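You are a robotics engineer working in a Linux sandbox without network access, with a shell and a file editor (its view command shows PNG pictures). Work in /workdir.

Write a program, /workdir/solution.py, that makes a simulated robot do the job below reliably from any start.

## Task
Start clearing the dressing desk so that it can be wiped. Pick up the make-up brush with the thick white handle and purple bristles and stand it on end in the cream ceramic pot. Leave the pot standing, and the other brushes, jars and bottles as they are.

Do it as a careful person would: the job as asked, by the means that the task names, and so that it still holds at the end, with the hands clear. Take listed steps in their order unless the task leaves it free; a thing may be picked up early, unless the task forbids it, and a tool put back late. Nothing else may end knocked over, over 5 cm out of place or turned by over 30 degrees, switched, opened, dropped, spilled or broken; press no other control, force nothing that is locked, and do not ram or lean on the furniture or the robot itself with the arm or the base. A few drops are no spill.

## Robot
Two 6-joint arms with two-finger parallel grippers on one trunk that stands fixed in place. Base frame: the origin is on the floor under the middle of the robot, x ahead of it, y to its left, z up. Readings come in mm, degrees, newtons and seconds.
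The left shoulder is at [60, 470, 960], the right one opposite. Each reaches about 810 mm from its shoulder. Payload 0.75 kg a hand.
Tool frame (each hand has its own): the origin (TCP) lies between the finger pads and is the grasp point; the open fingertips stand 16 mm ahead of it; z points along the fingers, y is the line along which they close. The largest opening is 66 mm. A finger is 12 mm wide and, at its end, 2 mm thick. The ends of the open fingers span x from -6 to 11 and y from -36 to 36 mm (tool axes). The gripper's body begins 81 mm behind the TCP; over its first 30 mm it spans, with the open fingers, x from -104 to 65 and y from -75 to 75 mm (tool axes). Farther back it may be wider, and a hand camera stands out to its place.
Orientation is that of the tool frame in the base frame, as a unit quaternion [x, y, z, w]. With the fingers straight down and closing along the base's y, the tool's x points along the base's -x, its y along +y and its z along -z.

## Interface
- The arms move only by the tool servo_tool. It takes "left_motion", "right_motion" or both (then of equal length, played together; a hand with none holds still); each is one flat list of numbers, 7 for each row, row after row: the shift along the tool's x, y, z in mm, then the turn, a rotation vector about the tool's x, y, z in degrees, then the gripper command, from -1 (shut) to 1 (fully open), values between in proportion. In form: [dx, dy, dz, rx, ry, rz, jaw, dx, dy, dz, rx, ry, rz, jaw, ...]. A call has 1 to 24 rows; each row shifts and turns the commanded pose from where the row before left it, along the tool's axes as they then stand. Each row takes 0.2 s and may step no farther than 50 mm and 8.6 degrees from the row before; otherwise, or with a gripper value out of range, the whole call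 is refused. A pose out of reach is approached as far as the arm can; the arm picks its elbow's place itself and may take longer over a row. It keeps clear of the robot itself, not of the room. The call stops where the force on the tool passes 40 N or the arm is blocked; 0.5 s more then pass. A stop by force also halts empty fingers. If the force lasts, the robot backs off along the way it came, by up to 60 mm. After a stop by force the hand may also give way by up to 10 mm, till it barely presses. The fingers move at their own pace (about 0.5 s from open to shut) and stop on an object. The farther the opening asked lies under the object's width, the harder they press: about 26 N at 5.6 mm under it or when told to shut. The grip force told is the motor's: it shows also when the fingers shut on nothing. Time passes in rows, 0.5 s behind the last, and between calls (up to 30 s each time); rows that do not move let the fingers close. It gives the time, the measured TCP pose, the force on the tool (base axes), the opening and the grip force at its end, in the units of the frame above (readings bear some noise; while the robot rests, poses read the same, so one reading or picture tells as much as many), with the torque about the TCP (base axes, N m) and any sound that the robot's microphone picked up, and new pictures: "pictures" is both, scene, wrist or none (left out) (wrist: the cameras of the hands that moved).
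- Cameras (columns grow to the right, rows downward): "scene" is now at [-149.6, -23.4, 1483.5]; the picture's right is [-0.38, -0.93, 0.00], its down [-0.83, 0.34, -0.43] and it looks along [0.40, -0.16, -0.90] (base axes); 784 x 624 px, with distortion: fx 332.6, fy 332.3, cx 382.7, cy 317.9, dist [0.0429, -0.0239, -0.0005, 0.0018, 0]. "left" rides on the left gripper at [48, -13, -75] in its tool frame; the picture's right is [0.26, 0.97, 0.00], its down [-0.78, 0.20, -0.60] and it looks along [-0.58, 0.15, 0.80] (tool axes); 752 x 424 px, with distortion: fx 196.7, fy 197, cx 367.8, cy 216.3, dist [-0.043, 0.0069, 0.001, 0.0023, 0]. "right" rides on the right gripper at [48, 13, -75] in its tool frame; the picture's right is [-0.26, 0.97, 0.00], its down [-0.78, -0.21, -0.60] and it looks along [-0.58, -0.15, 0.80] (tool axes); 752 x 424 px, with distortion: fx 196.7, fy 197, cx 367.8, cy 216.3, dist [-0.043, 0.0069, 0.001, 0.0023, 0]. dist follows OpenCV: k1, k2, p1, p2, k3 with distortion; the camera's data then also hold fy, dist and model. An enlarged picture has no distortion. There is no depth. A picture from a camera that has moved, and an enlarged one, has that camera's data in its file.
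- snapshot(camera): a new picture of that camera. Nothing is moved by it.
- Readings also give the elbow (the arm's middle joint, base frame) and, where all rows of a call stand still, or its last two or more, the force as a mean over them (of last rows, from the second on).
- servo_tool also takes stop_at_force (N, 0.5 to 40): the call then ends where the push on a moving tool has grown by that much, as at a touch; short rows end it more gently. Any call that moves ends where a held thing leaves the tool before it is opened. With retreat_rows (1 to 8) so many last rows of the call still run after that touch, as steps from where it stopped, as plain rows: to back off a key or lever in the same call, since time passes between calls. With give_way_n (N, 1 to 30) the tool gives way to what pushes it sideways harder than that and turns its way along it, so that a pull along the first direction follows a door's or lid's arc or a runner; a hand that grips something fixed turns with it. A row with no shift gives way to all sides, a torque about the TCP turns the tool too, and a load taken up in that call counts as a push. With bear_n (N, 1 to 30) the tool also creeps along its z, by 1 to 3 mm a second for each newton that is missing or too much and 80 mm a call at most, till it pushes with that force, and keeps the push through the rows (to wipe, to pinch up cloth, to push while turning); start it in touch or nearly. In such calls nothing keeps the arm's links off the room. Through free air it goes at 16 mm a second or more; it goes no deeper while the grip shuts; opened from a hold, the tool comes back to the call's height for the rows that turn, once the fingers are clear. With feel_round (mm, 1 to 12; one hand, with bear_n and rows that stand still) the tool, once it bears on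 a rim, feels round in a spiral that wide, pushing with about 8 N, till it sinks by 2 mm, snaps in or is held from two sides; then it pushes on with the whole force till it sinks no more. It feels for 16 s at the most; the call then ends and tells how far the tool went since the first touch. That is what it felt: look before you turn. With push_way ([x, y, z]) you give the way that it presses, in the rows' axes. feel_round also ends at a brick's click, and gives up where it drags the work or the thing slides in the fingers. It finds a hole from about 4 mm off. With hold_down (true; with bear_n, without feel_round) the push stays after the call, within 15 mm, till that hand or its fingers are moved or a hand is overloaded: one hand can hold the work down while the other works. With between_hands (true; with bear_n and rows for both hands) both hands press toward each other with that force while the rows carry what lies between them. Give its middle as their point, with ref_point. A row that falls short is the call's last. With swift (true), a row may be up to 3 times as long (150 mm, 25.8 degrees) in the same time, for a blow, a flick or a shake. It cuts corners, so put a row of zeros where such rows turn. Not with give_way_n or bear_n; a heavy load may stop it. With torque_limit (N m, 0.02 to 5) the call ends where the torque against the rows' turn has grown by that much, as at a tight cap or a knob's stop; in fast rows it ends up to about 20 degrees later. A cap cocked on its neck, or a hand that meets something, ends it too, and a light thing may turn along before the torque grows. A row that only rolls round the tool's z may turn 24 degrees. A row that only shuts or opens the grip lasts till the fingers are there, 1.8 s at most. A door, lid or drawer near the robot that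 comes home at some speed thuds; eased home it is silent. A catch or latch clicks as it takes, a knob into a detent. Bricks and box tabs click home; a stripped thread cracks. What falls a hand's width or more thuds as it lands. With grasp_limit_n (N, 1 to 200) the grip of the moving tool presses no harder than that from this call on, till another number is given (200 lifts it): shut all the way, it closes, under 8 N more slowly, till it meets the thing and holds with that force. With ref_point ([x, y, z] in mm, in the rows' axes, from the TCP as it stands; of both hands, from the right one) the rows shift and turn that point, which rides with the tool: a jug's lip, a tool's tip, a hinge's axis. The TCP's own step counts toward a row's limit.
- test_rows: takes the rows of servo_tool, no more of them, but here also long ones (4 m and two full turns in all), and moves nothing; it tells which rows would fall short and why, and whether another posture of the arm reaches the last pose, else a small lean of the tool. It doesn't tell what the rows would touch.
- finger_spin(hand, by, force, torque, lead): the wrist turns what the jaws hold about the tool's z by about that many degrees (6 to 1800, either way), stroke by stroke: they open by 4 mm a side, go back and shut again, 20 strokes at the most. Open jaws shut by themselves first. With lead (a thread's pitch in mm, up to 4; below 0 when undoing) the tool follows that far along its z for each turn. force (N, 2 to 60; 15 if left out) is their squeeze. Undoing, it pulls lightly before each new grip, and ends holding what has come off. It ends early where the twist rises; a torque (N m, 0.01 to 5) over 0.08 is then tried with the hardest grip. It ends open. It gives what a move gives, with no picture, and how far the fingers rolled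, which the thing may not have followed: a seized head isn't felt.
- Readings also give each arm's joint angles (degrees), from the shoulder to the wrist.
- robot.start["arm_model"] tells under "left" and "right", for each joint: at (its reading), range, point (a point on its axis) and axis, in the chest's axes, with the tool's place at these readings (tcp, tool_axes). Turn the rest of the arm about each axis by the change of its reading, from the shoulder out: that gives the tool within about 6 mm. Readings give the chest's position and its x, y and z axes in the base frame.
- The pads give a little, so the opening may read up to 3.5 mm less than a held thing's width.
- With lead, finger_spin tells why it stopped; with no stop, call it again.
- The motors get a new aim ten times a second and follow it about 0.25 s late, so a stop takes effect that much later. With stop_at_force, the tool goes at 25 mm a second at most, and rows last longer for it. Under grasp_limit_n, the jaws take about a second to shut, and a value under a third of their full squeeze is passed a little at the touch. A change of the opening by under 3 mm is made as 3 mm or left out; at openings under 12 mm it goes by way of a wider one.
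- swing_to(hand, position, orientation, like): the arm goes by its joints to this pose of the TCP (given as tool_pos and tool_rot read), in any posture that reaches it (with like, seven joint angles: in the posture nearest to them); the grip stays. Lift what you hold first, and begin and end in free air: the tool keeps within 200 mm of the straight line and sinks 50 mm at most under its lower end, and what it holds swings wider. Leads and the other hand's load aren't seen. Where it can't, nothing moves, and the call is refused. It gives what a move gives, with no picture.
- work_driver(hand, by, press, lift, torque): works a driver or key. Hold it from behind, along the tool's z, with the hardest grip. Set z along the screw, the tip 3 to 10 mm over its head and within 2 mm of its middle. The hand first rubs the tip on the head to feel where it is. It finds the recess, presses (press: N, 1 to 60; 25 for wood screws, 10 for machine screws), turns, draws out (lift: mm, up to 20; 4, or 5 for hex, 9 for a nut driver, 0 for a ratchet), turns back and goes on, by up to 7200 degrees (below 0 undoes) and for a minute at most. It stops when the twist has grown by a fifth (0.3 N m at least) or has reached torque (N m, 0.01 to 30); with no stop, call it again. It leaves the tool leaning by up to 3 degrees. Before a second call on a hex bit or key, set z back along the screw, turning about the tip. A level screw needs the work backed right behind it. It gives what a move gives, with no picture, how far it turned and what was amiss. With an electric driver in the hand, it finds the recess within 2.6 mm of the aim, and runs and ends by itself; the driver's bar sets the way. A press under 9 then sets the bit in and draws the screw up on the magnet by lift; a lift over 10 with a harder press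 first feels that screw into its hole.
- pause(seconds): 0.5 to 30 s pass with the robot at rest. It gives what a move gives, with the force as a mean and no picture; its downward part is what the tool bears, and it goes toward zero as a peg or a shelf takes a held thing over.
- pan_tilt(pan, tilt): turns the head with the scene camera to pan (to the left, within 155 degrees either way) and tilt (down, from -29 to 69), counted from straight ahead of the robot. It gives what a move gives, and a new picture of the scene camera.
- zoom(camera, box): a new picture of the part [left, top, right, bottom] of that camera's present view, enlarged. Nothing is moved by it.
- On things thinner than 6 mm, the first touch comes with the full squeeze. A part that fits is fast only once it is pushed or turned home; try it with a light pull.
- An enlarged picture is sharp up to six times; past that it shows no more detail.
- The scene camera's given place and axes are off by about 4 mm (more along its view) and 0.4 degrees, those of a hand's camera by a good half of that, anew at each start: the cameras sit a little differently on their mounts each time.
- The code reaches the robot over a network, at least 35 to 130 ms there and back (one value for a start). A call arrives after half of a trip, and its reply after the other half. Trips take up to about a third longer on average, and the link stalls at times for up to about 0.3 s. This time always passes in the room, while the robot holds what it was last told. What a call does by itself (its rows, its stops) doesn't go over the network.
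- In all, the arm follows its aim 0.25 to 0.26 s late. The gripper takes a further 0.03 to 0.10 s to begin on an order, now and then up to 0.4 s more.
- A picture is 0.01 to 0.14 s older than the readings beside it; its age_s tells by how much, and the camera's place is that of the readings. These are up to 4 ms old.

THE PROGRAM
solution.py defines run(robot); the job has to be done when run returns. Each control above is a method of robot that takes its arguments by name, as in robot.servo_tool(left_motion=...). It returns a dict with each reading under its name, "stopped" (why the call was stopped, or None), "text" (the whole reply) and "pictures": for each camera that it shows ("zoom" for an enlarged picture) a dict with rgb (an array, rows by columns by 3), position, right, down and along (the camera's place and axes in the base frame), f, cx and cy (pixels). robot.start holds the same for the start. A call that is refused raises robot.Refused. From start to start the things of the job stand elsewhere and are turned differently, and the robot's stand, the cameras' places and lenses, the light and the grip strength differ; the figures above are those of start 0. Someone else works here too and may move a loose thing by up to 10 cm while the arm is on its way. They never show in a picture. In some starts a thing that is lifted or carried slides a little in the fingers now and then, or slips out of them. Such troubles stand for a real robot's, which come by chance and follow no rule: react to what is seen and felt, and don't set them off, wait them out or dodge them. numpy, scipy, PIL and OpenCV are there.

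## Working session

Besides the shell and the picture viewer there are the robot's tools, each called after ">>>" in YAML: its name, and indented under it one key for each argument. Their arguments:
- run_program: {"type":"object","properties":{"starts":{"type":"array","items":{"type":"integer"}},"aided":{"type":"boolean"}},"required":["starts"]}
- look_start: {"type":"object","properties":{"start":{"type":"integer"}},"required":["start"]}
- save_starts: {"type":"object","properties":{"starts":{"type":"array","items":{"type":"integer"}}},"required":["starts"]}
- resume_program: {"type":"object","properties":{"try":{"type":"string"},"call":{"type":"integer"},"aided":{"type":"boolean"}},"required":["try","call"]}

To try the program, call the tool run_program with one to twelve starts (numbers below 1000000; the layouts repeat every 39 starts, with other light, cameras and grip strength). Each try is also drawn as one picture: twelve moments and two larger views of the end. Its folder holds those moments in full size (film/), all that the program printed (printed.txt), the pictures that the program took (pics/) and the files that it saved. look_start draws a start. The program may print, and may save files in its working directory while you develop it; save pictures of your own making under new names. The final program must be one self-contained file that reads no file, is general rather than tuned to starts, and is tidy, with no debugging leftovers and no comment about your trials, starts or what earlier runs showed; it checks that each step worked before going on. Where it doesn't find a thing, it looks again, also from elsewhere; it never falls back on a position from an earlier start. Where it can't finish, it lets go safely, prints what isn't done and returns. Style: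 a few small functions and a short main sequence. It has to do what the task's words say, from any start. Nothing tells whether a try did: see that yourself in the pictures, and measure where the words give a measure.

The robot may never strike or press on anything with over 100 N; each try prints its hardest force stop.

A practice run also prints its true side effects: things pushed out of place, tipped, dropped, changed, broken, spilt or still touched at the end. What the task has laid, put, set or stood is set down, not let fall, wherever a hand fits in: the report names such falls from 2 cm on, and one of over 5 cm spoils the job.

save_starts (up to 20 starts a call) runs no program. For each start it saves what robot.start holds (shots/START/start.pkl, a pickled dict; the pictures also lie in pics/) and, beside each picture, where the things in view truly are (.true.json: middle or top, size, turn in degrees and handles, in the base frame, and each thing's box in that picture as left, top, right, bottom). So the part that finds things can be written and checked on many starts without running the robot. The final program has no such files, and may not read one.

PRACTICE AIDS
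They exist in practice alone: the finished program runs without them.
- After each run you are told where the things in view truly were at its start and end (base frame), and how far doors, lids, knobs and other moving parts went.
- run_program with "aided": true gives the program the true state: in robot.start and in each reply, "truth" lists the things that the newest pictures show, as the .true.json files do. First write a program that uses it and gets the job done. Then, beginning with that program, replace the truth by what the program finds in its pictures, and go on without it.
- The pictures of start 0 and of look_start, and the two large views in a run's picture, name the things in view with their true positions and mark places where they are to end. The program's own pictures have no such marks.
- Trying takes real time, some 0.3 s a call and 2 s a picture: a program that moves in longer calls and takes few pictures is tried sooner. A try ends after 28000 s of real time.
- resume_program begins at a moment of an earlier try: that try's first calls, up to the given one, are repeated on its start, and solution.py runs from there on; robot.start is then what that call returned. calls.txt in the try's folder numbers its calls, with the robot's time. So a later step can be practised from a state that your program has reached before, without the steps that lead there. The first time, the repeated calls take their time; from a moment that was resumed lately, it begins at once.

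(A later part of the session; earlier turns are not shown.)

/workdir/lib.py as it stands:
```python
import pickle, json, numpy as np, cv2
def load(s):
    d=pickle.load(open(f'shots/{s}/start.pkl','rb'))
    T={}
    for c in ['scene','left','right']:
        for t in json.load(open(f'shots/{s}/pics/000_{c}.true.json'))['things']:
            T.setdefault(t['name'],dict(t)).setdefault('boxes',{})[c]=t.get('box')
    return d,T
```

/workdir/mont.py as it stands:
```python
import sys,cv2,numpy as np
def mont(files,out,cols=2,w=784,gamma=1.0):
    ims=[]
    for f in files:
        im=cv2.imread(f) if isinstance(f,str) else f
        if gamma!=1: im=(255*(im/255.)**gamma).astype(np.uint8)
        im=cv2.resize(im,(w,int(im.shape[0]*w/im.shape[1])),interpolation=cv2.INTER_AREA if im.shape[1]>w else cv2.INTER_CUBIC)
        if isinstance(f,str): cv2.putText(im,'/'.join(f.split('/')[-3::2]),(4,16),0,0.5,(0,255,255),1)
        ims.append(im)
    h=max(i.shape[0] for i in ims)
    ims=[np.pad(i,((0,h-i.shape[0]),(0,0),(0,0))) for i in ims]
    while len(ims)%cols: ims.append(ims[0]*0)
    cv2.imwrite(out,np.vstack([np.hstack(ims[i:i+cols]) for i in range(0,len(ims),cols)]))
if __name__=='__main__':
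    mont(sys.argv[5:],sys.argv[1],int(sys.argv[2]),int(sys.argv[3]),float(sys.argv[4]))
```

View /workdir/pics/a.png

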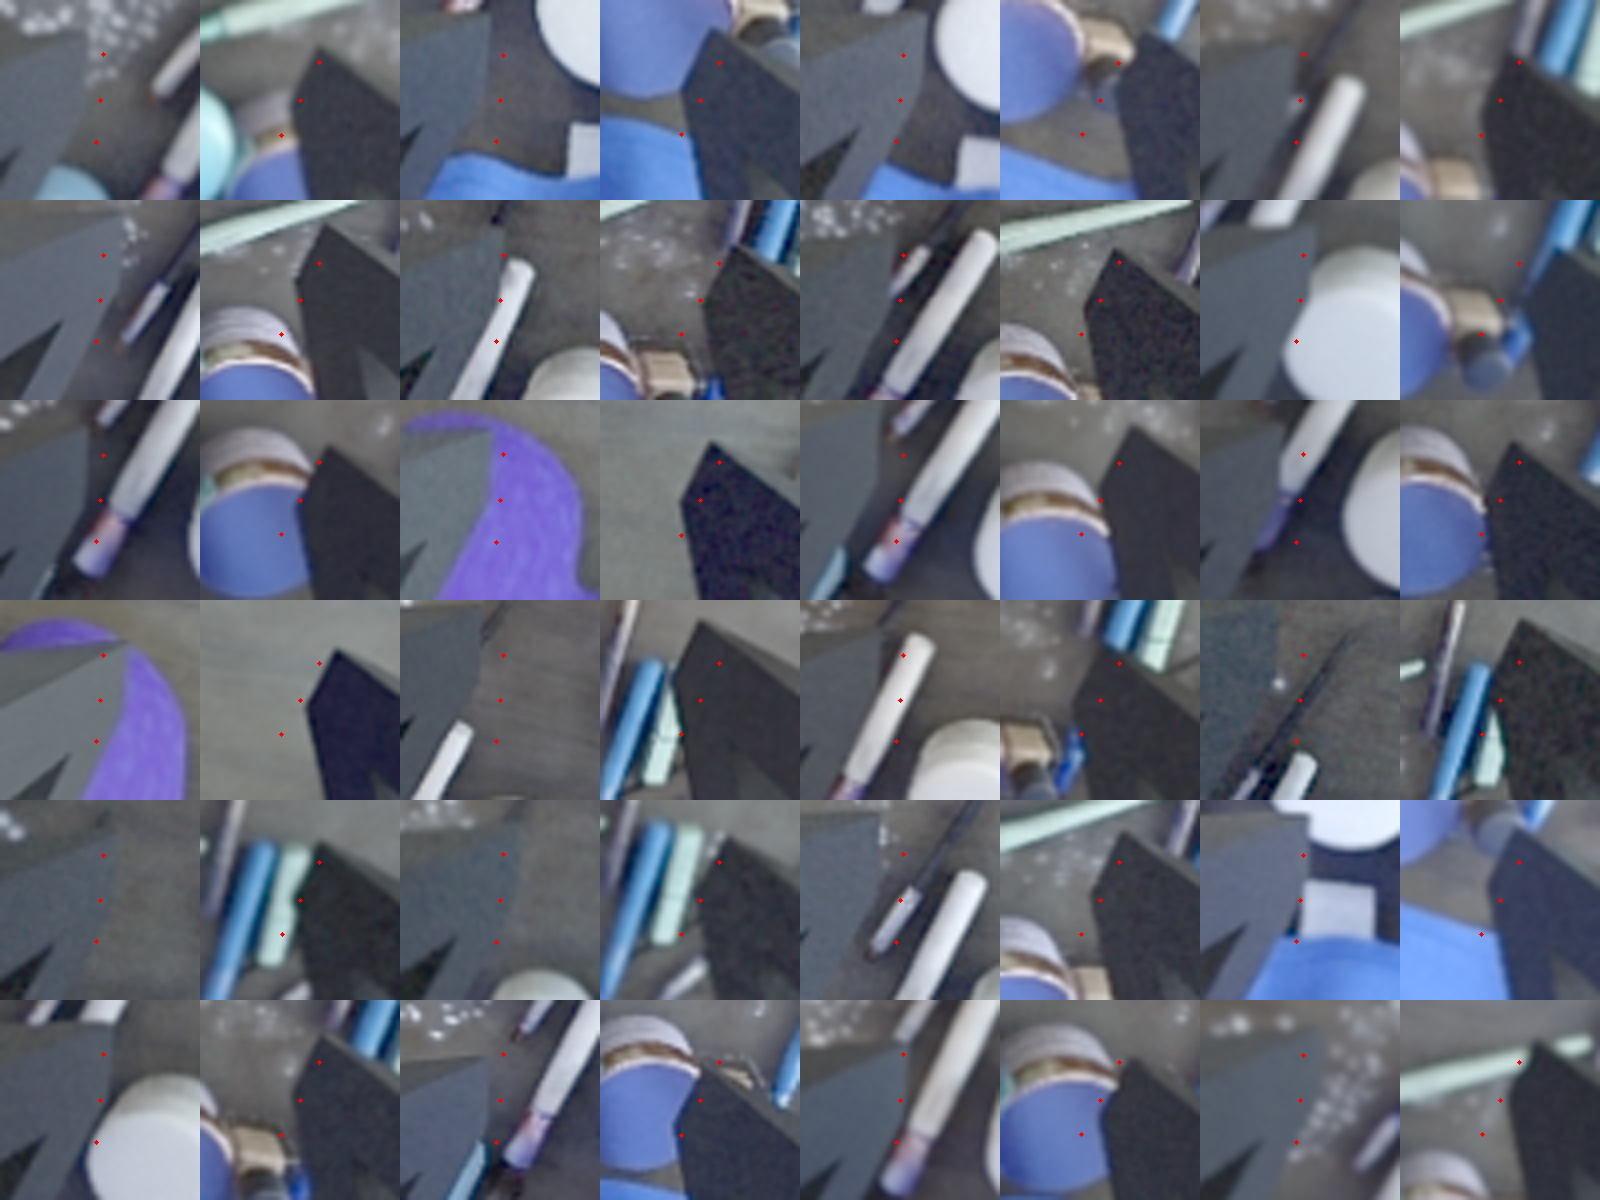

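```bash
cd /workdir; cat > exp_common.py <<'E'
import numpy as np, pickle, atexit
from scipy.spatial.transform import Rotation as Rot
UP=np.array([0,0,1.])
LOG=[]
def unit(v): v=np.asarray(v,float); return v/np.linalg.norm(v)
def frame(z,y):
    z=unit(z);y=unit(np.array(y,float)-z*(np.array(y,float)@z))
    return Rot.from_matrix(np.c_[np.cross(y,z),y,z])
def heading(az,el=0):
    a,e=np.radians([az,el]); return np.array([np.cos(a)*np.cos(e),np.sin(a)*np.cos(e),np.sin(e)])
def grasp(d,tilt,roll=0):
    y=Rot.from_rotvec(d*np.radians(roll)).apply(unit(np.cross(d,UP)))
    return frame(np.cross(d,y),y)*Rot.from_rotvec([0,np.radians(tilt),0])
class Arm:
    def __init__(s,robot,h):
        s.robot=robot;s.h=h;s.read(robot.start);s.jaw=s.r[h+'_gripper_width']/33-1;s.cp,s.cR=s.p,s.R
    def read(s,r):
        s.r=r;s.p,s.R=np.array(r[s.h+'_tool_pos']), Rot.from_quat(r[s.h+'_tool_rot'])
    def go(s,p,R=None,jaw=None,step=30,turn=8,hold=0,**kw):
        if jaw is not None:s.jaw=jaw/33-1
        if R is None: R=s.cR
        p=np.array(p,float)
        n=int(max(1,np.ceil(np.linalg.norm(p-s.cp)/step),np.ceil(np.degrees((s.cR.inv()*R).magnitude())/turn)))
        rv=(s.cR.inv()*R).as_rotvec()/n; dp=(p-s.cp)/n
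        rows=[];C=s.cR
        for i in range(n):
            rows.append([*C.inv().apply(dp),*np.degrees(rv),s.jaw]); C=C*Rot.from_rotvec(rv)
        rows+=[[0]*6+[s.jaw]]*hold
        for i in range(0,len(rows),24):
            r=s.robot.servo_tool(**{s.h+'_motion':[float(v) for row in rows[i:i+24] for v in row]},**kw)
        s.read(r); s.cp,s.cR=p,R
        LOG.append((s.h,p,R.as_quat(),s.p,s.R.as_quat(),r[s.h+'_joint angles'],r[s.h+'_force'],r['time']))
        pickle.dump(LOG,open('log.pkl','wb'))
        print(r['time'],s.h,s.p,'err',(s.p-p).round(1),np.degrees((s.R*R.inv()).as_rotvec()).round(1),r['stopped'],r[s.h+'_force'],r[s.h+'_joint angles'],r[s.h+'_gripper_width'],r[s.h+'_finger_force'])
        extra=[l for l in r['text'].split('\n') if not l.startswith(('left','right','chest','head','time'))]
        if extra: print('   ',extra)
        return r
    def to(s,p,R,n=2,**kw):
        s.go(p,R)
        for i in range(n): r=s.go(s.cp+p-s.p,R*s.R.inv()*s.cR,**(kw if i==n-1 else {}))
        return r
def truth(r,name):
    for t in r.get('truth',[]):
        if t['name']==name: return t
def zoom_at(robot,cam,p,half=66):
    d=np.array(p)-cam['position']; u=cam['cx']+cam['f']*(d@cam['right'])/(d@cam['along']); v=cam['cy']+cam['f']*(d@cam['down'])/(d@cam['along'])
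    return robot.zoom(camera='scene',box=[int(u-half),int(v-half*.8),int(u+half),int(v+half*.8)])
E
cat exp_common.py > solution.py; cat >> solution.py <<'E'
def run(robot):
    L=Arm(robot,'left');R=Arm(robot,'right')
    R.go([260,-330,1060],frame(heading(10,-50),[0,1,0]),jaw=40,pictures='wrist')
    L.go([280,230,1030],frame(heading(-10,-50),[0,1,0]),jaw=28,pictures='wrist')
    r=robot.pan_tilt(pan=-5,tilt=52); cam=r['pictures']['scene']
    t=truth(r,'blush brush'); c=np.array(t['centre']); b=heading(t['yaw']+180)
    pot=np.array(truth(r,'brush pot')['centre'])
    zoom_at(robot,cam,[380,-60,780],130)
    G=grasp(b,33); z=G.apply([0,0,1]); print(G.as_matrix())
    g=c-50*b; g[2]=757; g=g-G.apply([4,0,10])
    L.go([300,150,980],G*Rot.from_rotvec([0,0,-np.pi/2]))
    L.go(g-60*z+UP*50,G,pictures='wrist')
    L.go(g-25*z+UP*10,G,pictures='wrist')
    L.to(g+UP*10,G,pictures='wrist')
    L.go(L.cp-UP*14,pictures='wrist')
    robot.zoom(camera='left',box=[200,0,550,260])
    L.go(L.cp,jaw=0,hold=3,pictures='wrist')
    L.go(L.cp+UP*50-b*15,pictures='wrist',step=10)
    robot.zoom(camera='left',box=[270,0,500,240])
    L.go(L.cp+UP*60-b*80,step=20)
    d=heading(-25,20); H=np.array([330,-20,920.])
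    GL=grasp(d,33); GR=grasp(-d,42,0)
    L.to(H-72*d-GL.apply([4,0,10]),GL,pictures='both')
    zoom_at(robot,cam,H)
    zr=GR.apply([0,0,1]); h=H-GR.apply([3,0,4])
    R.go(h+UP*80+[0,-120,0],GR,jaw=50)
    R.go(h+UP*70,GR,pictures='wrist')
    R.go(h+UP*35,GR,pictures='wrist')
    R.to(h,GR,pictures='both')
    robot.snapshot(camera='left')
    R.go(R.cp,jaw=0,hold=3,pictures='wrist')
    L.go(L.cp,jaw=40,hold=2,pictures='wrist')
    L.go(L.cp-GL.apply([0,0,60]))
    L.go([250,250,1030],GL,pictures='both')
    robot.snapshot(camera='right')
    I=frame(heading(-5,-50),heading(85))
    v=I.apply(heading(0,42)); print('down dir',v)
    rim=np.r_[pot[:2],845]
    tcp=lambda foot: foot-102*v-I.apply([3,0,4])
    R.go(tcp(rim+UP*50)-heading(-5)*50+[0,40,0],I,pictures='both')
    R.to(tcp(rim+UP*25),I,pictures='both')
    R.go(R.cp-UP*60,step=10,pictures='wrist')
    R.to(tcp(rim-UP*80),I,pictures='both')
    for i in range(4): R.go(R.cp-UP*4,pictures='wrist')
    R.go(R.cp,jaw=30,hold=3,pictures='wrist')
    R.go(R.cp-I.apply([0,0,70]),step=10,pictures='wrist')
    R.go([200,-330,1060],I,pictures='both')
    zoom_at(robot,cam,rim)
E
```

```text
(no output)
```

>>> run_program:
  starts: [2]
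  aided: true

```text
start 2: the program ran to its end; ended at 58 s after 48 calls; force stops 2, the hardest at 40 N; side effects: none; picture: runs/005_start2/film.png
truly, at the start (base frame, mm): blush brush middle [431.0, 21.0, 757.0], turned 160.0 degrees; brush pot middle [258.0, -97.0, 798.0], turned 112.0 degrees; toner cap middle [468.0, -117.0, 903.0], turned -90.0 degrees; lotion pump middle [483.0, -39.0, 907.0], slid to -0.0 (shut 0.0, open 9.0); tissue pack middle [506.0, -362.0, 1144.0], turned -89.0 degrees; face powder jar lid middle [426.0, 84.0, 791.0], turned -100.0 degrees; cleansing balm jar lid middle [448.0, 156.0, 790.0], turned -90.0 degrees; face cream jar lid middle [446.0, 230.0, 793.0], turned -70.0 degrees; eyeliner pen middle [291.0, 149.0, 754.0], turned -34.0 degrees; face powder jar middle [426.0, 84.0, 769.0], turned -100.0 degrees; powder brush middle [368.0, 200.0, 757.0], turned 120.0 degrees; cleansing balm jar middle [448.0, 156.0, 767.0], turned -90.0 degrees; eyeliner pen cap middle [257.0, 169.0, 754.0], turned -30.0 degrees; foundation cap middle [442.0, 283.0, 804.0], turned -84.0 degrees; lip brush middle [345.0, 33.0, 753.0], turned 153.0 degrees; face cream jar middle [446.0, 230.0, 770.0], turned -70.0 degrees
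truly, at the end (base frame, mm): blush brush middle [277.0, -98.0, 825.0], turned 175.0 degrees; brush pot middle [262.0, -101.0, 798.0], turned 109.0 degrees; lip liner middle [321.0, 290.0, 754.0], turned -173.0 degrees; eyeliner pen cap middle [257.0, 169.0, 754.0], turned -30.0 degrees; foundation cap middle [442.0, 283.0, 804.0], turned -84.0 degrees; lip liner cap middle [354.0, 295.0, 754.0], turned -172.0 degrees; lip balm middle [349.0, 335.0, 757.0], turned -174.0 degrees; eyeliner pen middle [291.0, 149.0, 754.0], turned -34.0 degrees; face cream jar lid middle [446.0, 230.0, 793.0], turned -70.0 degrees; lip balm cap middle [373.0, 339.0, 757.0], turned -169.0 degrees; powder brush middle [368.0, 200.0, 757.0], turned 120.0 degrees; eyebrow brush middle [399.0, 319.0, 756.0], turned -85.0 degrees; eyeliner brush middle [354.0, 383.0, 753.0], turned -37.0 degrees; foundation bottle middle [442.0, 283.0, 777.0], turned -84.0 degrees; cleansing balm jar lid middle [448.0, 156.0, 790.0], turned -90.0 degrees; face cream jar middle [446.0, 230.0, 770.0], turned -70.0 degrees
truly, parts that move: lotion pump slides from 0 (shut) to 9 (open) mm: -0 at the start, -0 to -0 on the way, -0 at the end
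, -13.1, -2.0] [77.3, 8.2, 0.0, 103.3, -43.8, 67.8, 99.3] 12.8 30.0
    ['stops so far: 2, the hardest at 40 N']
43.4 right [274.3 -97.  975.6] err [-12.5 -34.9  18.5] [ -1.  -11.4  -0.1] None [-3.3, -15.0, -3.5] [77.1, 10.8, 0.0, 101.4, -42.8, 67.6, 99.1] 12.8 30.4
    ['stops so far: 2, the hardest at 40 N']
45.2 right [286.7 -94.7 922. ] err [ -0.1 -32.6  24.9] [ -0.6 -11.3  -0.5] None [-0.4, 3.3, 6.5] [75.4, 16.1, 0.0, 105.1, -46.1, 60.0, 105.4] 12.8 29.8
    ['stops so far: 2, the hardest at 40 N']
46.1 right [ 277.4 -128.2  893.5] err [  5.5 -30.   22.5] [  0.1 -10.9  -0.7] None [1.5, 1.6, 4.6] [79.9, 17.1, 0.0, 117.1, -62.5, 60.4, 126.3] 12.6 30.1
    ['stops so far: 2, the hardest at 40 N']
47.1 right [ 275.6 -106.4  868.1] err [  9.3 -38.2  19.6] [ -1.7 -12.   -0.3] None [-4.5, -12.1, 2.0] [77.4, 21.3, 0.0, 110.4, -51.7, 56.6, 114.4] 12.6 30.1
    ['stops so far: 2, the hardest at 40 N']
47.9 right [273.5 -98.4 868.5] err [ 10.9 -38.4  17.1] [ -1.8 -11.7  -0.8] None [-2.2, -13.1, 2.4] [77.3, 21.5, 0.0, 109.2, -50.1, 55.7, 114.2] 12.6 30.3
    ['stops so far: 2, the hardest at 40 N']
48.7 right [273.4 -97.7 865.4] err [ 10.8 -37.7  18. ] [ -1.8 -11.6  -0.8] None [-4.0, -14.0, 4.6] [77.3, 22.0, 0.0, 109.0, -50.1, 55.5, 114.4] 12.6 29.9
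    ['stops so far: 2, the hardest at 40 N']
49.5 right [274.5 -96.3 864.7] err [ 11.9 -36.3  21.3] [ -1.8 -11.9  -0.4] None [-3.4, -11.4, 7.6] [77.3, 22.2, 0.0, 109.0, -50.7, 55.2, 114.5] 12.6 30.8
    ['stops so far: 2, the hardest at 40 N']
50.3 right [277.2 -95.7 863.8] err [ 14.6 -35.7  24.4] [ -1.5 -12.   -0.3] None [-2.2, -6.1, 8.3] [77.0, 22.4, 0.0, 109.0, -51.2, 54.8, 115.0] 12.6 29.3
    ['stops so far: 2, the hardest at 40 N']
51.0 right [277.7 -94.6 859. ] err [ 15.1 -34.6  23.6] [ -1.1 -12.   -0.7] None [-0.1, -3.3, 7.7] [76.9, 23.0, 0.0, 109.0, -51.6, 54.2, 115.9] 12.6 29.8
    ['stops so far: 2, the hardest at 40 N']
52.6 right [276.3 -93.4 857.1] err [ 13.7 -33.4  21.7] [ -0.8 -11.5  -0.5] None [-0.5, 1.8, 4.8] [76.9, 23.1, 0.0, 109.0, -51.3, 53.5, 115.8] 29.5 0.2
    ['stops so far: 2, the hardest at 40 N']
54.6 right [221.6 -93.9 882.6] err [  3.8 -37.8  -6.4] [ -3.2 -11.3  -0.4] None [0.9, -2.4, -10.3] [84.9, 19.6, 0.0, 108.7, -45.9, 62.3, 115.2] 29.5 0.1
    ['stops so far: 2, the hardest at 40 N']
57.4 right [ 167.3 -355.8 1064.3] err [-32.7 -25.8   4.3] [ -1.  -11.4  -0.2] None [-1.3, 10.2, 5.3] [110.6, -43.0, 0.0, 139.0, -47.0, 105.9, 111.4] 29.5 0.0
    ['stops so far: 2, the hardest at 40 N']
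```

```bash
cd /workdir; grep -v "stops so far: 2" runs/005_start2/printed.txt | head -38 | cut -c1-260; cd runs/005_start2/pics; ls *.png | tr '\n' ' '
```

```text
1.8 right [ 261.1 -329.4 1061.8] err [1.1 0.6 1.8] [-0.   0.5 -0.1] None [4.3, 7.1, 7.1] [57.5, -42.6, 0.0, 133.6, -31.6, 63.7, 63.2] 40.0 0.1
3.6 left [ 280.   228.4 1027.9] err [ 0.  -1.6 -2.1] [0.3 0.5 0.5] None [5.5, -11.6, 3.2] [66.8, -20.4, 0.0, 125.8, -39.3, 57.7, 81.5] 28.1 0.0
[[ 7.88092544e-01 -3.42020143e-01  5.11793282e-01]
 [-2.86842228e-01 -9.39692621e-01 -1.86277521e-01]
 [ 5.44639035e-01 -1.38777878e-17 -8.38670568e-01]]
8.4 left [297.6 151.6 982.4] err [-2.4  1.6  2.4] [-0.3 -0.2 -0.2] None [-7.0, 12.0, -2.3] [64.3, -4.9, 0.0, 117.4, -31.5, 46.8, -28.3] 28.1 0.0
11.6 left [344.1  55.1 866.9] err [-0.9  2.8  3.4] [-0.2 -0.1  0.3] None [-7.1, 13.1, 2.9] [64.4, 23.9, 0.0, 102.1, -40.7, 36.1, -105.7] 28.1 0.1
12.8 left [361.3  48.2 799.6] err [-1.7  2.4  5.4] [-0.1 -0.   0.1] None [-6.6, 12.7, 4.9] [62.7, 34.0, 0.0, 100.0, -48.8, 29.5, -97.4] 28.1 0.0
13.6 left [374.1  43.8 777.5] err [-1.6  2.7  4.3] [ 0. -0. -0.] None [-7.6, 11.9, 6.5] [61.4, 38.2, 0.0, 97.2, -50.6, 27.8, -96.4] 28.1 0.1
14.3 left [376.6  40.2 772.7] err [-0.8  1.8  3.8] [-0.1 -0.1 -0. ] None [-6.9, 12.6, 5.8] [61.4, 39.4, 0.0, 96.0, -50.7, 27.8, -96.3] 28.1 0.0
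15.1 left [376.8  40.  772.7] err [0.3 0.7 3.3] [-0.2 -0.2  0.1] None [-1.3, 4.0, 3.4] [61.4, 39.5, 0.0, 96.0, -50.8, 27.8, -96.2] 28.1 0.0
15.9 left [377.2  38.9 767.1] err [ 0.7 -0.4 11.7] [-0.8 -0.5  0.2] None [-10.7, 13.6, 15.8] [61.5, 40.3, 0.0, 95.9, -53.0, 27.1, -93.5] 28.6 1.4
16.8 left [379.3  40.4 767.2] err [ 2.8  1.1 11.8] [-0.4 -0.6  0.5] stopped in row 1 (left hand): the force on the tool passed its limit at 40 N (the readings are from after the stop); the commanded pose is now the measured one [-0.6, 2.6, 0.3] [61.2, 40.4, 0.
    ['stops so far: 1, the hardest at 40 N', 'stopped in row 1 (left hand): the force on the tool passed its limit at 40 N (the readings are from after the stop); the commanded pose is now the measured one']
18.6 left [363.4  47.9 804.5] err [ 1.   3.4 -0.9] [0.7 0.1 0.2] None [8.2, -13.4, -10.1] [62.5, 33.8, 0.0, 99.0, -46.6, 30.9, -100.1] 11.8 30.1
    ['stops so far: 1, the hardest at 40 N']
20.3 left [290.   74.3 867.5] err [2.7 2.5 2.1] [ 0.6 -0.5  0. ] None [5.6, -14.5, -6.8] [70.7, 18.3, 0.0, 111.3, -45.0, 37.5, -96.1] 11.8 30.3
    ['stops so far: 1, the hardest at 40 N']
21.6 left [260.3  18.7 915.1] err [ 1.   5.7 16.9] [-0.6 -0.6  0.3] None [-1.3, 13.9, 2.9] [82.0, 19.3, 0.0, 110.1, -75.3, 44.4, -67.4] 11.8 29.9
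    ['stops so far: 1, the hardest at 40 N']
22.4 left [260.5  13.5 897.9] err [ 2.3  6.2 16.6] [-0.6 -0.9  0.6] None [-3.1, 14.3, 4.4] [82.0, 22.2, 0.0, 109.2, -76.5, 44.1, -65.7] 11.8 30.1
    ['stops so far: 1, the hardest at 40 N']
23.1 left [258.9  11.6 897.2] err [ 1.9  4.8 15.6] [-0.6 -0.9  0.7] None [-2.5, 14.5, 2.2] [82.1, 22.3, 0.0, 109.0, -76.3, 43.8, -65.8] 11.8 29.9
    ['stops so far: 1, the hardest at 40 N']
25.6 right [ 310.7 -163.7 1022.9] err [-23.2 -21.9  20.3] [-0.5 -8.4  0.8] stopped in row 9 (right hand): the force on the tool passed its limit at 40 N (the readings are from after the stop); the commanded pose is now the measured one [-3.6, 3.3, 4.5] [43.6, 
27.2 right [ 314.3  -56.2 1019.9] err [-19.6 -34.4  27.3] [ -1.4 -11.1  -0.4] None [-12.8, -17.6, -8.8] [53.6, 24.8, 0.0, 63.6, 11.8, 90.4, 78.5] 49.9 0.1
28.2 right [321.1 -53.6 990.1] err [-12.8 -31.8  32.5] [ -1.1 -11.5  -0.5] None [3.1, 3.8, 7.4] [53.2, 26.0, 0.0, 67.3, 11.8, 85.2, 77.0] 49.9 0.1
29.2 right [328.9 -54.2 956.7] err [ -5.  -32.4  34.1] [ -1.1 -11.5  -0.4] None [1.9, 3.9, 7.1] [52.4, 27.7, 0.0, 71.0, 11.9, 80.2, 75.1] 49.9 0.0
30.1 right [338.3 -24.8 918.6] err [ -0.6 -35.4  30.1] [ -1.6 -11.7  -0.4] None [-16.1, -19.9, -3.1] [50.2, 41.4, 0.0, 56.6, 20.9, 88.3, 73.5] 49.9 0.1
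30.9 right [336.1 -22.4 919.1] err [  1.7 -36.   26.6] [ -1.6 -11.3  -0.5] None [-2.1, -3.1, 1.3] [50.3, 41.6, 0.0, 56.2, 21.6, 88.5, 73.5] 49.9 0.1
32.6 right [335.4 -21.5 919.1] err [  1.  -35.1  26.6] [ -1.7 -11.2  -0.4] None [-7.8, -10.0, 0.1] [50.4, 41.6, 0.0, 56.2, 21.6, 88.4, 73.6] 12.8 29.6
34.0 left [258.7  10.2 898.2] err [ 1.7  3.4 16.6] [-1.1 -1.1  0.5] None [0.7, -8.3, 1.2] [82.2, 22.4, 0.0, 108.8, -76.7, 43.8, -65.4] 39.8 0.0
35.2 left [215.9  31.5 923.7] err [2.3 4.5 6. ] [-0.1 -1.2  0.6] None [2.2, -15.8, -5.6] [88.3, 15.8, 0.0, 113.1, -71.0, 49.3, -68.0] 39.8 0.0
37.7 left [ 246.7  253.  1044.2] err [-3.3  3.  14.2] [-1.1 -0.8  0.4] None [3.9, -11.2, 2.9] [74.9, -38.0, 0.0, 141.9, -54.5, 49.5, -102.3] 39.8 0.0
down dir [-0.13864351  0.01212973 -0.99026807]
40.4 right [203.6 -81.  996. ] err [-18.5 -27.1  -5. ] [ -2.7 -11.   -0.5] None [0.9, 17.6, -1.2] [91.5, 14.1, 0.0, 98.4, -51.0, 82.3, 110.6] 12.8 30.1
41.6 right [ 255.7 -126.8  984.5] err [-16.2 -28.6   8.5] [ -2.7 -11.3  -0.8] None [-0.2, 15.8, -1.2] [83.6, 7.8, 0.0, 110.0, -54.5, 73.6, 110.8] 12.8 30.0
42.6 right [ 273.1 -105.7  986.4] err [-14.9 -36.1  18.9] [ -1.5 -11.9  -0.4] None [-4.7, -13.1, -2.0] [77.3, 8.2, 0.0, 103.3, -43.8, 67.8, 99.3] 12.8 30.0
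000_left.png 000_right.png 000_scene.png 001_right.png 002_left.png 003_scene.png 004_zoom.png 006_left.png 008_left.png 011_left.png 012_left.png 013_zoom.png 014_left.png 016_left.png 017_zoom.png 022_left.png 022_scene.png 023_zoom.png 025_right.png 026_right.png 030_right.png 030_scene.png 031_left.png 032_right.png 033_left.png 035_left.png 035_scene.png 036_right.png 037_right.png 037_scene.png 040_right.png 040_scene.png 041_right.png 044_right.png 044_scene.png 045_right.png 046_right.png 047_right.png 048_right.png 049_right.png 050_right.png 052_right.png 052_scene.png 053_zoom.png 
```

View /workdir/runs/005_start2/film.png

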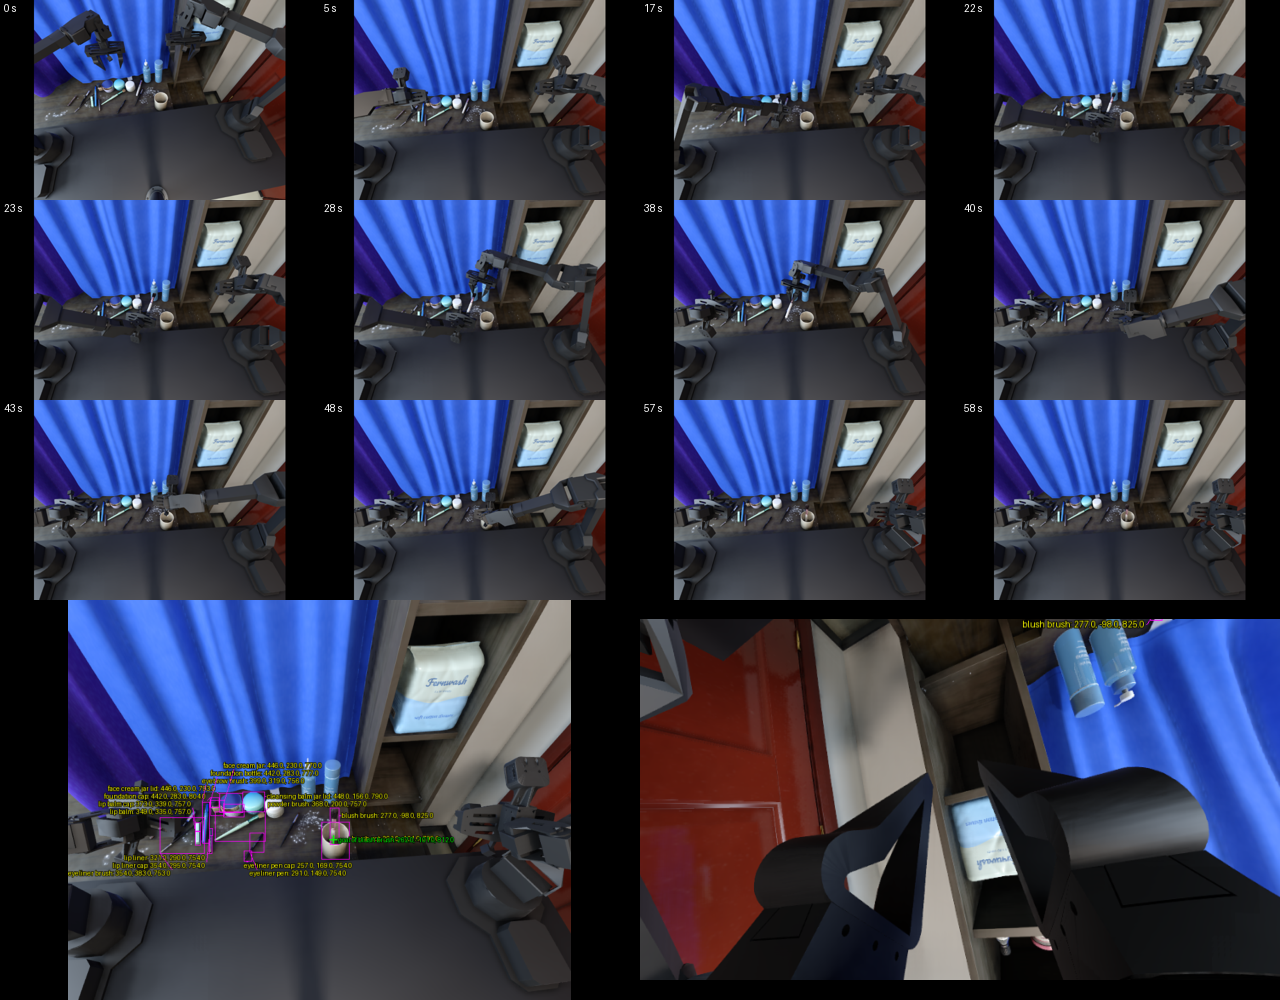

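```bash
cd /workdir/runs/005_start2/pics; python3 /workdir/mont.py /workdir/pics/a.png 3 600 0.8 001_right.png 002_left.png 012_left.png 014_left.png 016_left.png 022_left.png 025_right.png 026_right.png 030_right.png 036_right.png 037_right.png 040_right.png 041_right.png 044_right.png 050_right.png;  python3 /workdir/mont.py /workdir/pics/b.png 2 700 0.7 013_zoom.png 017_zoom.png 023_zoom.png 053_zoom.png; ls ../film
```

```text
00_0s.png
01_5s.png
02_17s.png
03_22s.png
04_23s.png
05_28s.png
06_38s.png
07_40s.png
08_43s.png
09_48s.png
10_57s.png
11_58s.png
```

View /workdir/pics/a.png

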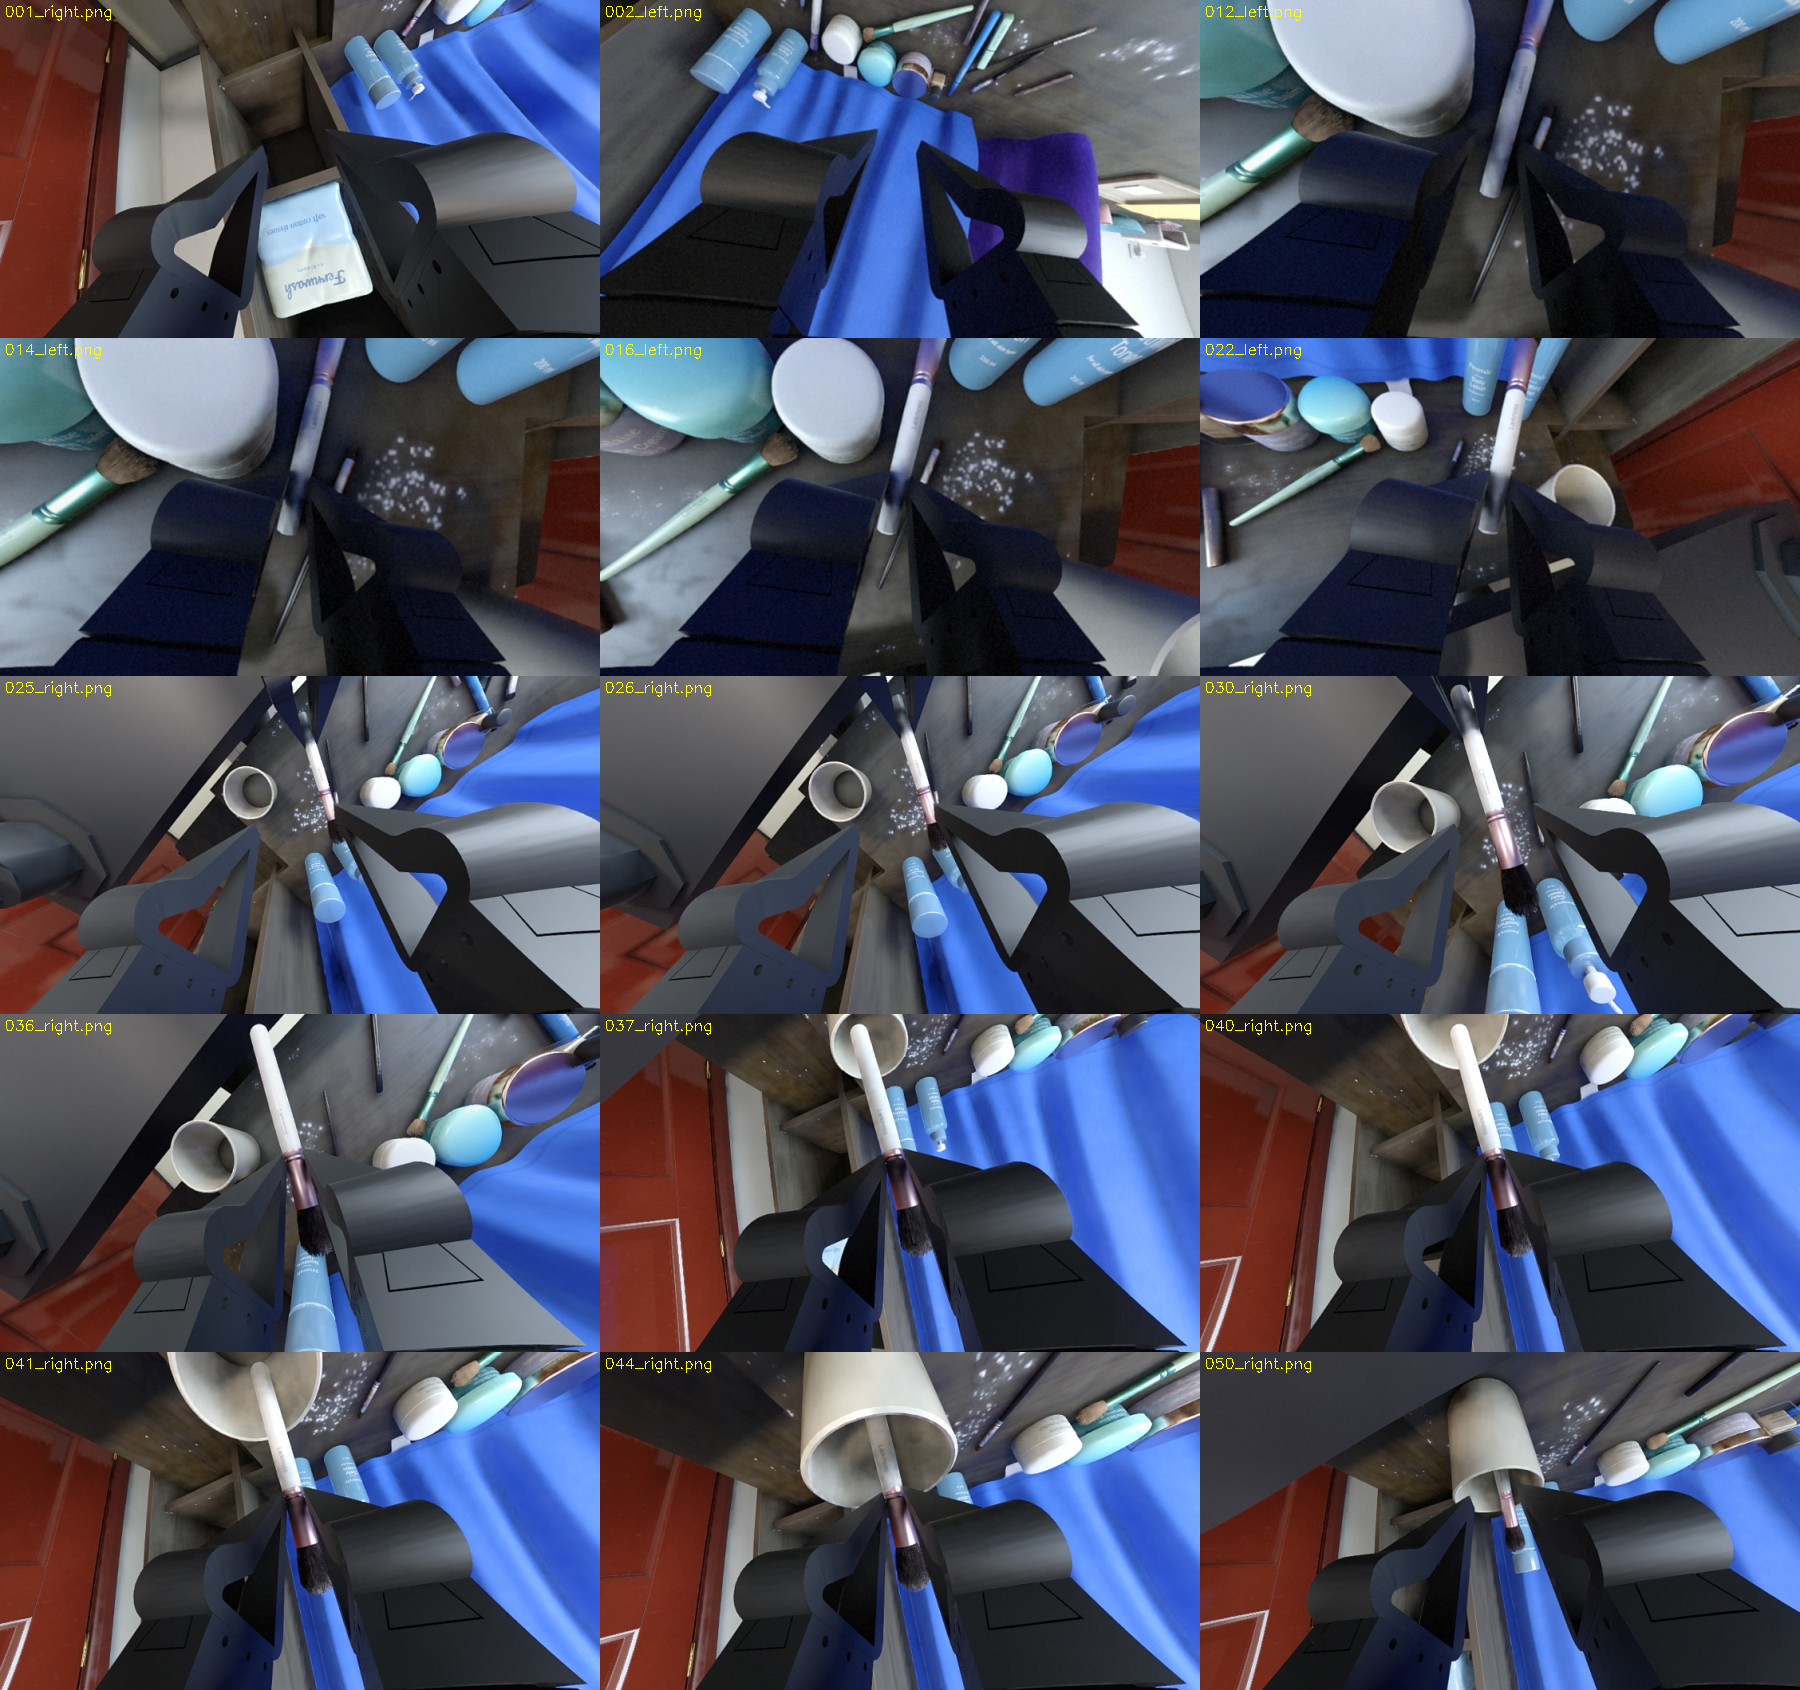

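View /workdir/pics/b.png

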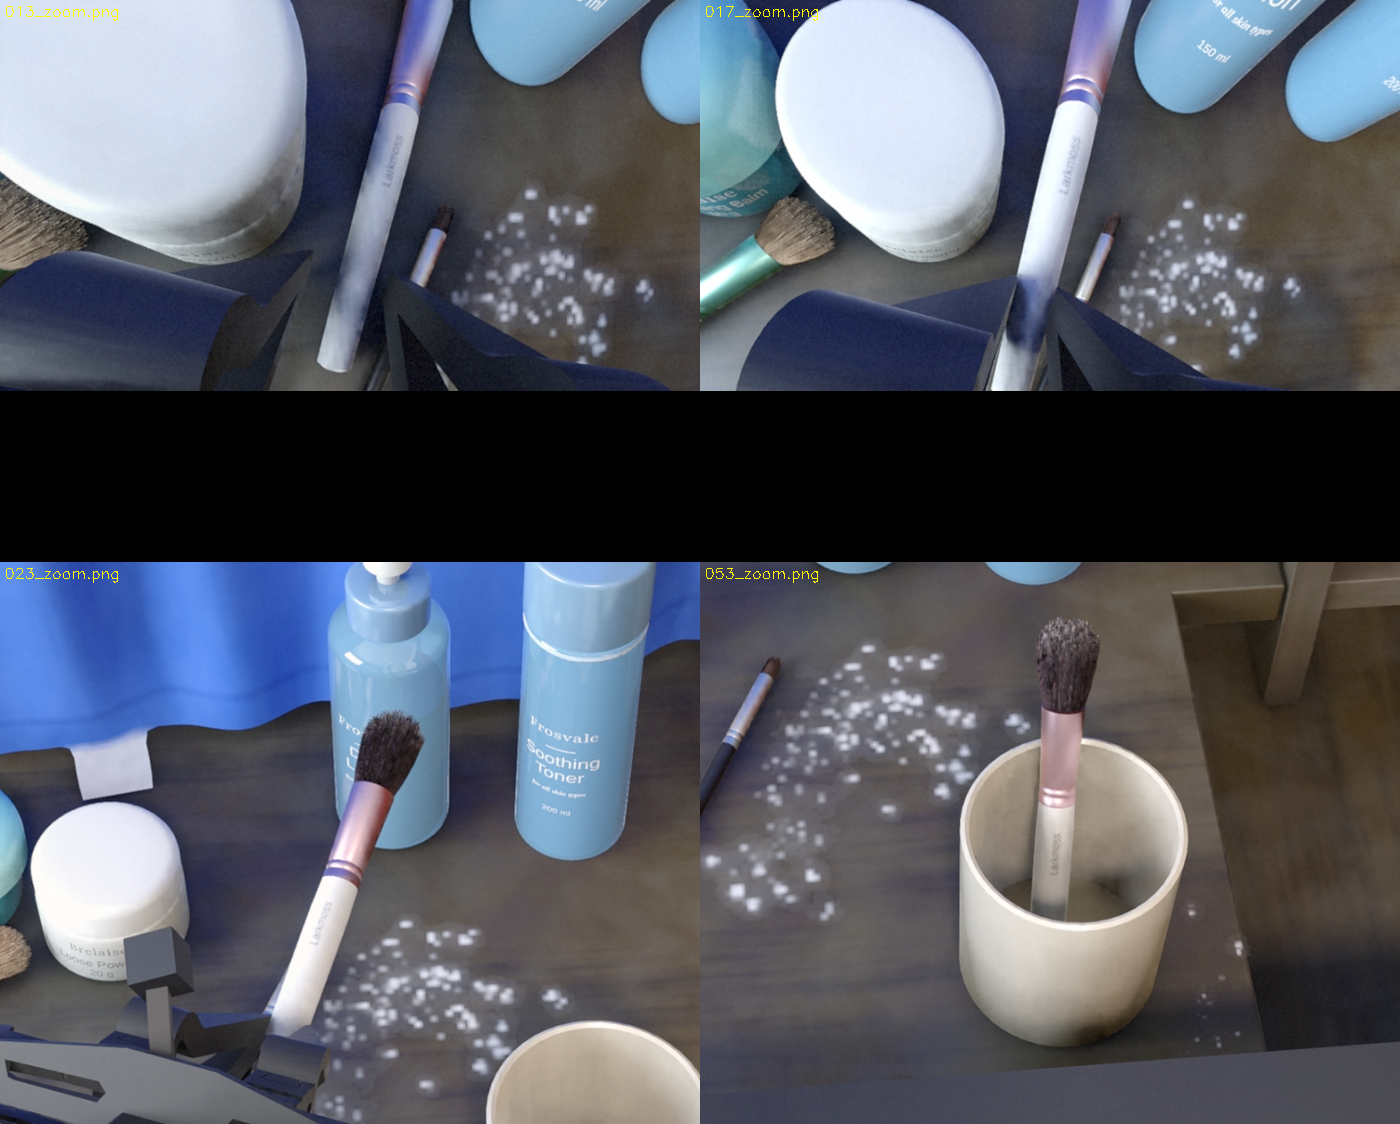

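```bash
cd /workdir; cat > fr.py <<'E'
from lib import *
from scipy.spatial.transform import Rotation as Rot
import sys
np.set_printoptions(suppress=True,linewidth=200,precision=2)
def fk(m,q):
    R=np.eye(3);t=np.zeros(3);ax=[];pt=[]
    for a,p,d in zip(np.array(m['axis']),np.array(m['point']),np.radians(np.array(q)-m['at'])):
        ax.append(R@a);pt.append(R@p+t)
        S=Rot.from_rotvec(a*d).as_matrix(); t=t+R@(p-S@p); R=R@S
    tcp=R@m['tcp']+t
    ax=np.array(ax)
    return tcp+[0,0,960],Rot.from_matrix(R@np.array(m['tool_axes']).T),np.r_[np.cross(ax,tcp-pt).T,ax.T]
if __name__=='__main__':
    d,T=load(2); L=pickle.load(open('runs/005_start2/log.pkl','rb'))
    prev={}
    for h,cp,cq,p,qq,q,F,t in L:
        if h=='right' and t>25: continue
        P,R,J=fk(d['arm_model'][h],q)
        e=np.r_[cp-p,(Rot.from_quat(cq)*Rot.from_quat(qq).inv()).as_rotvec()]
        dq=np.degrees(np.linalg.lstsq(J,e,rcond=None)[0])
        mv=np.array(q)-prev.get(h,d[h+'_joint angles']); prev[h]=np.array(q)
        print(t,h[0],'fkerr',(P-p).round(1),'lag',np.delete(dq,2),'moved',np.delete(mv,2).round(1),'tau',np.delete(J[:3].T@F/1000,2))
E
python3 fr.py
```

```text
1.8 r fkerr [-0.2  0.1  0.1] lag [ 0.61 -0.45  0.76 -0.75 -0.25  0.85] moved [  7.9 -45.4  52.8 -31.6 -33.4  13.8] tau [ 0.82 -0.76 -4.06 -0.65 -2.02 -0.  ]
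3.6 l fkerr [-0.   0.1 -0. ] lag [-0.07 -0.77  0.46 -0.31 -0.41 -0.37] moved [ 15.  -37.   57.5 -39.4 -38.   29.7] tau [ 1.22 -0.12 -4.15 -0.76 -2.45 -0.  ]
8.4 l fkerr [-0.1  0.2 -0.4] lag [-0.28  0.8  -0.53  0.18 -0.01 -0.19] moved [  -2.5   15.5   -8.4    7.8  -10.9 -109.8] tau [-0.62  0.59  4.72  0.7   2.52 -0.  ]
11.6 l fkerr [-0.3  0.2 -0.3] lag [-0.01  0.82 -0.71  0.2  -0.08 -0.4 ] moved [  0.1  28.8 -15.3  -9.2 -10.7 -77.4] tau [-0.77 -0.05  4.18  0.56  2.32 -0.  ]
12.8 l fkerr [-0.4  0.1 -0.1] lag [-0.06  1.11 -0.82 -0.26 -0.19  0.11] moved [-1.7 10.1 -2.1 -8.1 -6.6  8.3] tau [-1.04 -0.22  3.93  0.48  2.08 -0.  ]
13.6 l fkerr [ 0.3 -0.1  0.3] lag [-0.04  0.98 -0.92 -0.02 -0.08  0.08] moved [-1.3  4.2 -2.8 -1.8 -1.7  1. ] tau [-0.5  -0.84  3.47  0.45  1.83 -0.  ]
14.3 l fkerr [-0.1 -0.1  0.3] lag [ 0.01  0.78 -0.66  0.01 -0.03  0.04] moved [ 0.   1.2 -1.2 -0.1  0.   0.1] tau [-1.02 -0.38  3.78  0.45  2.01 -0.  ]
15.1 l fkerr [-0.3  0.4 -0.5] lag [ 0.02  0.52 -0.34  0.28 -0.04 -0.34] moved [ 0.   0.1  0.  -0.1  0.   0.1] tau [-0.71 -1.02  0.58 -0.    0.67 -0.  ]
15.9 l fkerr [-0.2 -0.4  0.3] lag [-0.01  1.61 -0.63 -0.05 -0.21 -0.09] moved [ 0.1  0.8 -0.1 -2.2 -0.7  2.7] tau [ 0.31 -5.1   1.93  0.26  1.85 -0.  ]
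16.8 l fkerr [ 0.4  0.5 -0.3] lag [ 0.15  1.52 -0.43 -0.08 -0.66  0.14] moved [-0.3  0.1 -0.1  0.   0.3 -0.3] tau [-0.57  0.34  0.9   0.08  0.46 -0.  ]
18.6 l fkerr [ 0.1  0.4 -0.5] lag [ 0.2   0.01 -0.11 -0.37 -0.5   0.58] moved [ 1.3 -6.6  3.2  6.4  3.5 -6.3] tau [ 0.61  2.75 -2.82 -0.32 -2.13  0.  ]
20.3 l fkerr [-0.5  0.3 -0. ] lag [ 0.22  0.21  0.06  0.2  -0.69  0.53] moved [  8.2 -15.5  12.3   1.6   6.6   4. ] tau [ 1.11  1.62 -3.54 -0.44 -2.45  0.  ]
21.6 l fkerr [-0.3 -0.1 -0.2] lag [ 0.05  2.67 -0.82 -0.82 -0.81  1.39] moved [ 11.3   1.   -1.2 -30.3   6.9  28.7] tau [-2.19 -0.75  3.38  0.87  2.09 -0.  ]
22.4 l fkerr [ 0.1  0.5 -0.4] lag [ 0.09  2.56 -0.98 -0.4  -1.07  0.88] moved [ 0.   2.9 -0.9 -1.2 -0.3  1.7] tau [-1.45 -1.2   3.27  0.89  1.99 -0.  ]
23.1 l fkerr [ 0.2  0.6 -0.2] lag [-0.03  2.2  -0.63 -0.49 -1.26  0.83] moved [ 0.1  0.1 -0.2  0.2 -0.3 -0.1] tau [-1.74 -0.13  3.99  1.1   1.93 -0.  ]
34.0 l fkerr [ 0.1  0.  -0.2] lag [-0.08  2.21 -0.67  0.25 -1.1   0.11] moved [ 0.1  0.1 -0.2 -0.4  0.   0.4] tau [ 1.33 -1.09 -3.01 -0.84 -1.03  0.  ]
35.2 l fkerr [0.3 0.2 0. ] lag [-0.11  0.83 -0.59  0.72 -1.25 -0.4 ] moved [ 6.1 -6.6  4.3  5.7  5.5 -2.6] tau [ 1.5   1.9  -3.2  -0.89 -2.43  0.  ]
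37.7 l fkerr [-0.1  0.  -0.2] lag [-1.57  1.96  1.08 -0.18 -2.68  0.32] moved [-13.4 -53.8  28.8  16.5   0.2 -34.3] tau [ 1.24  0.24 -3.38 -0.77 -1.97  0.  ]
```

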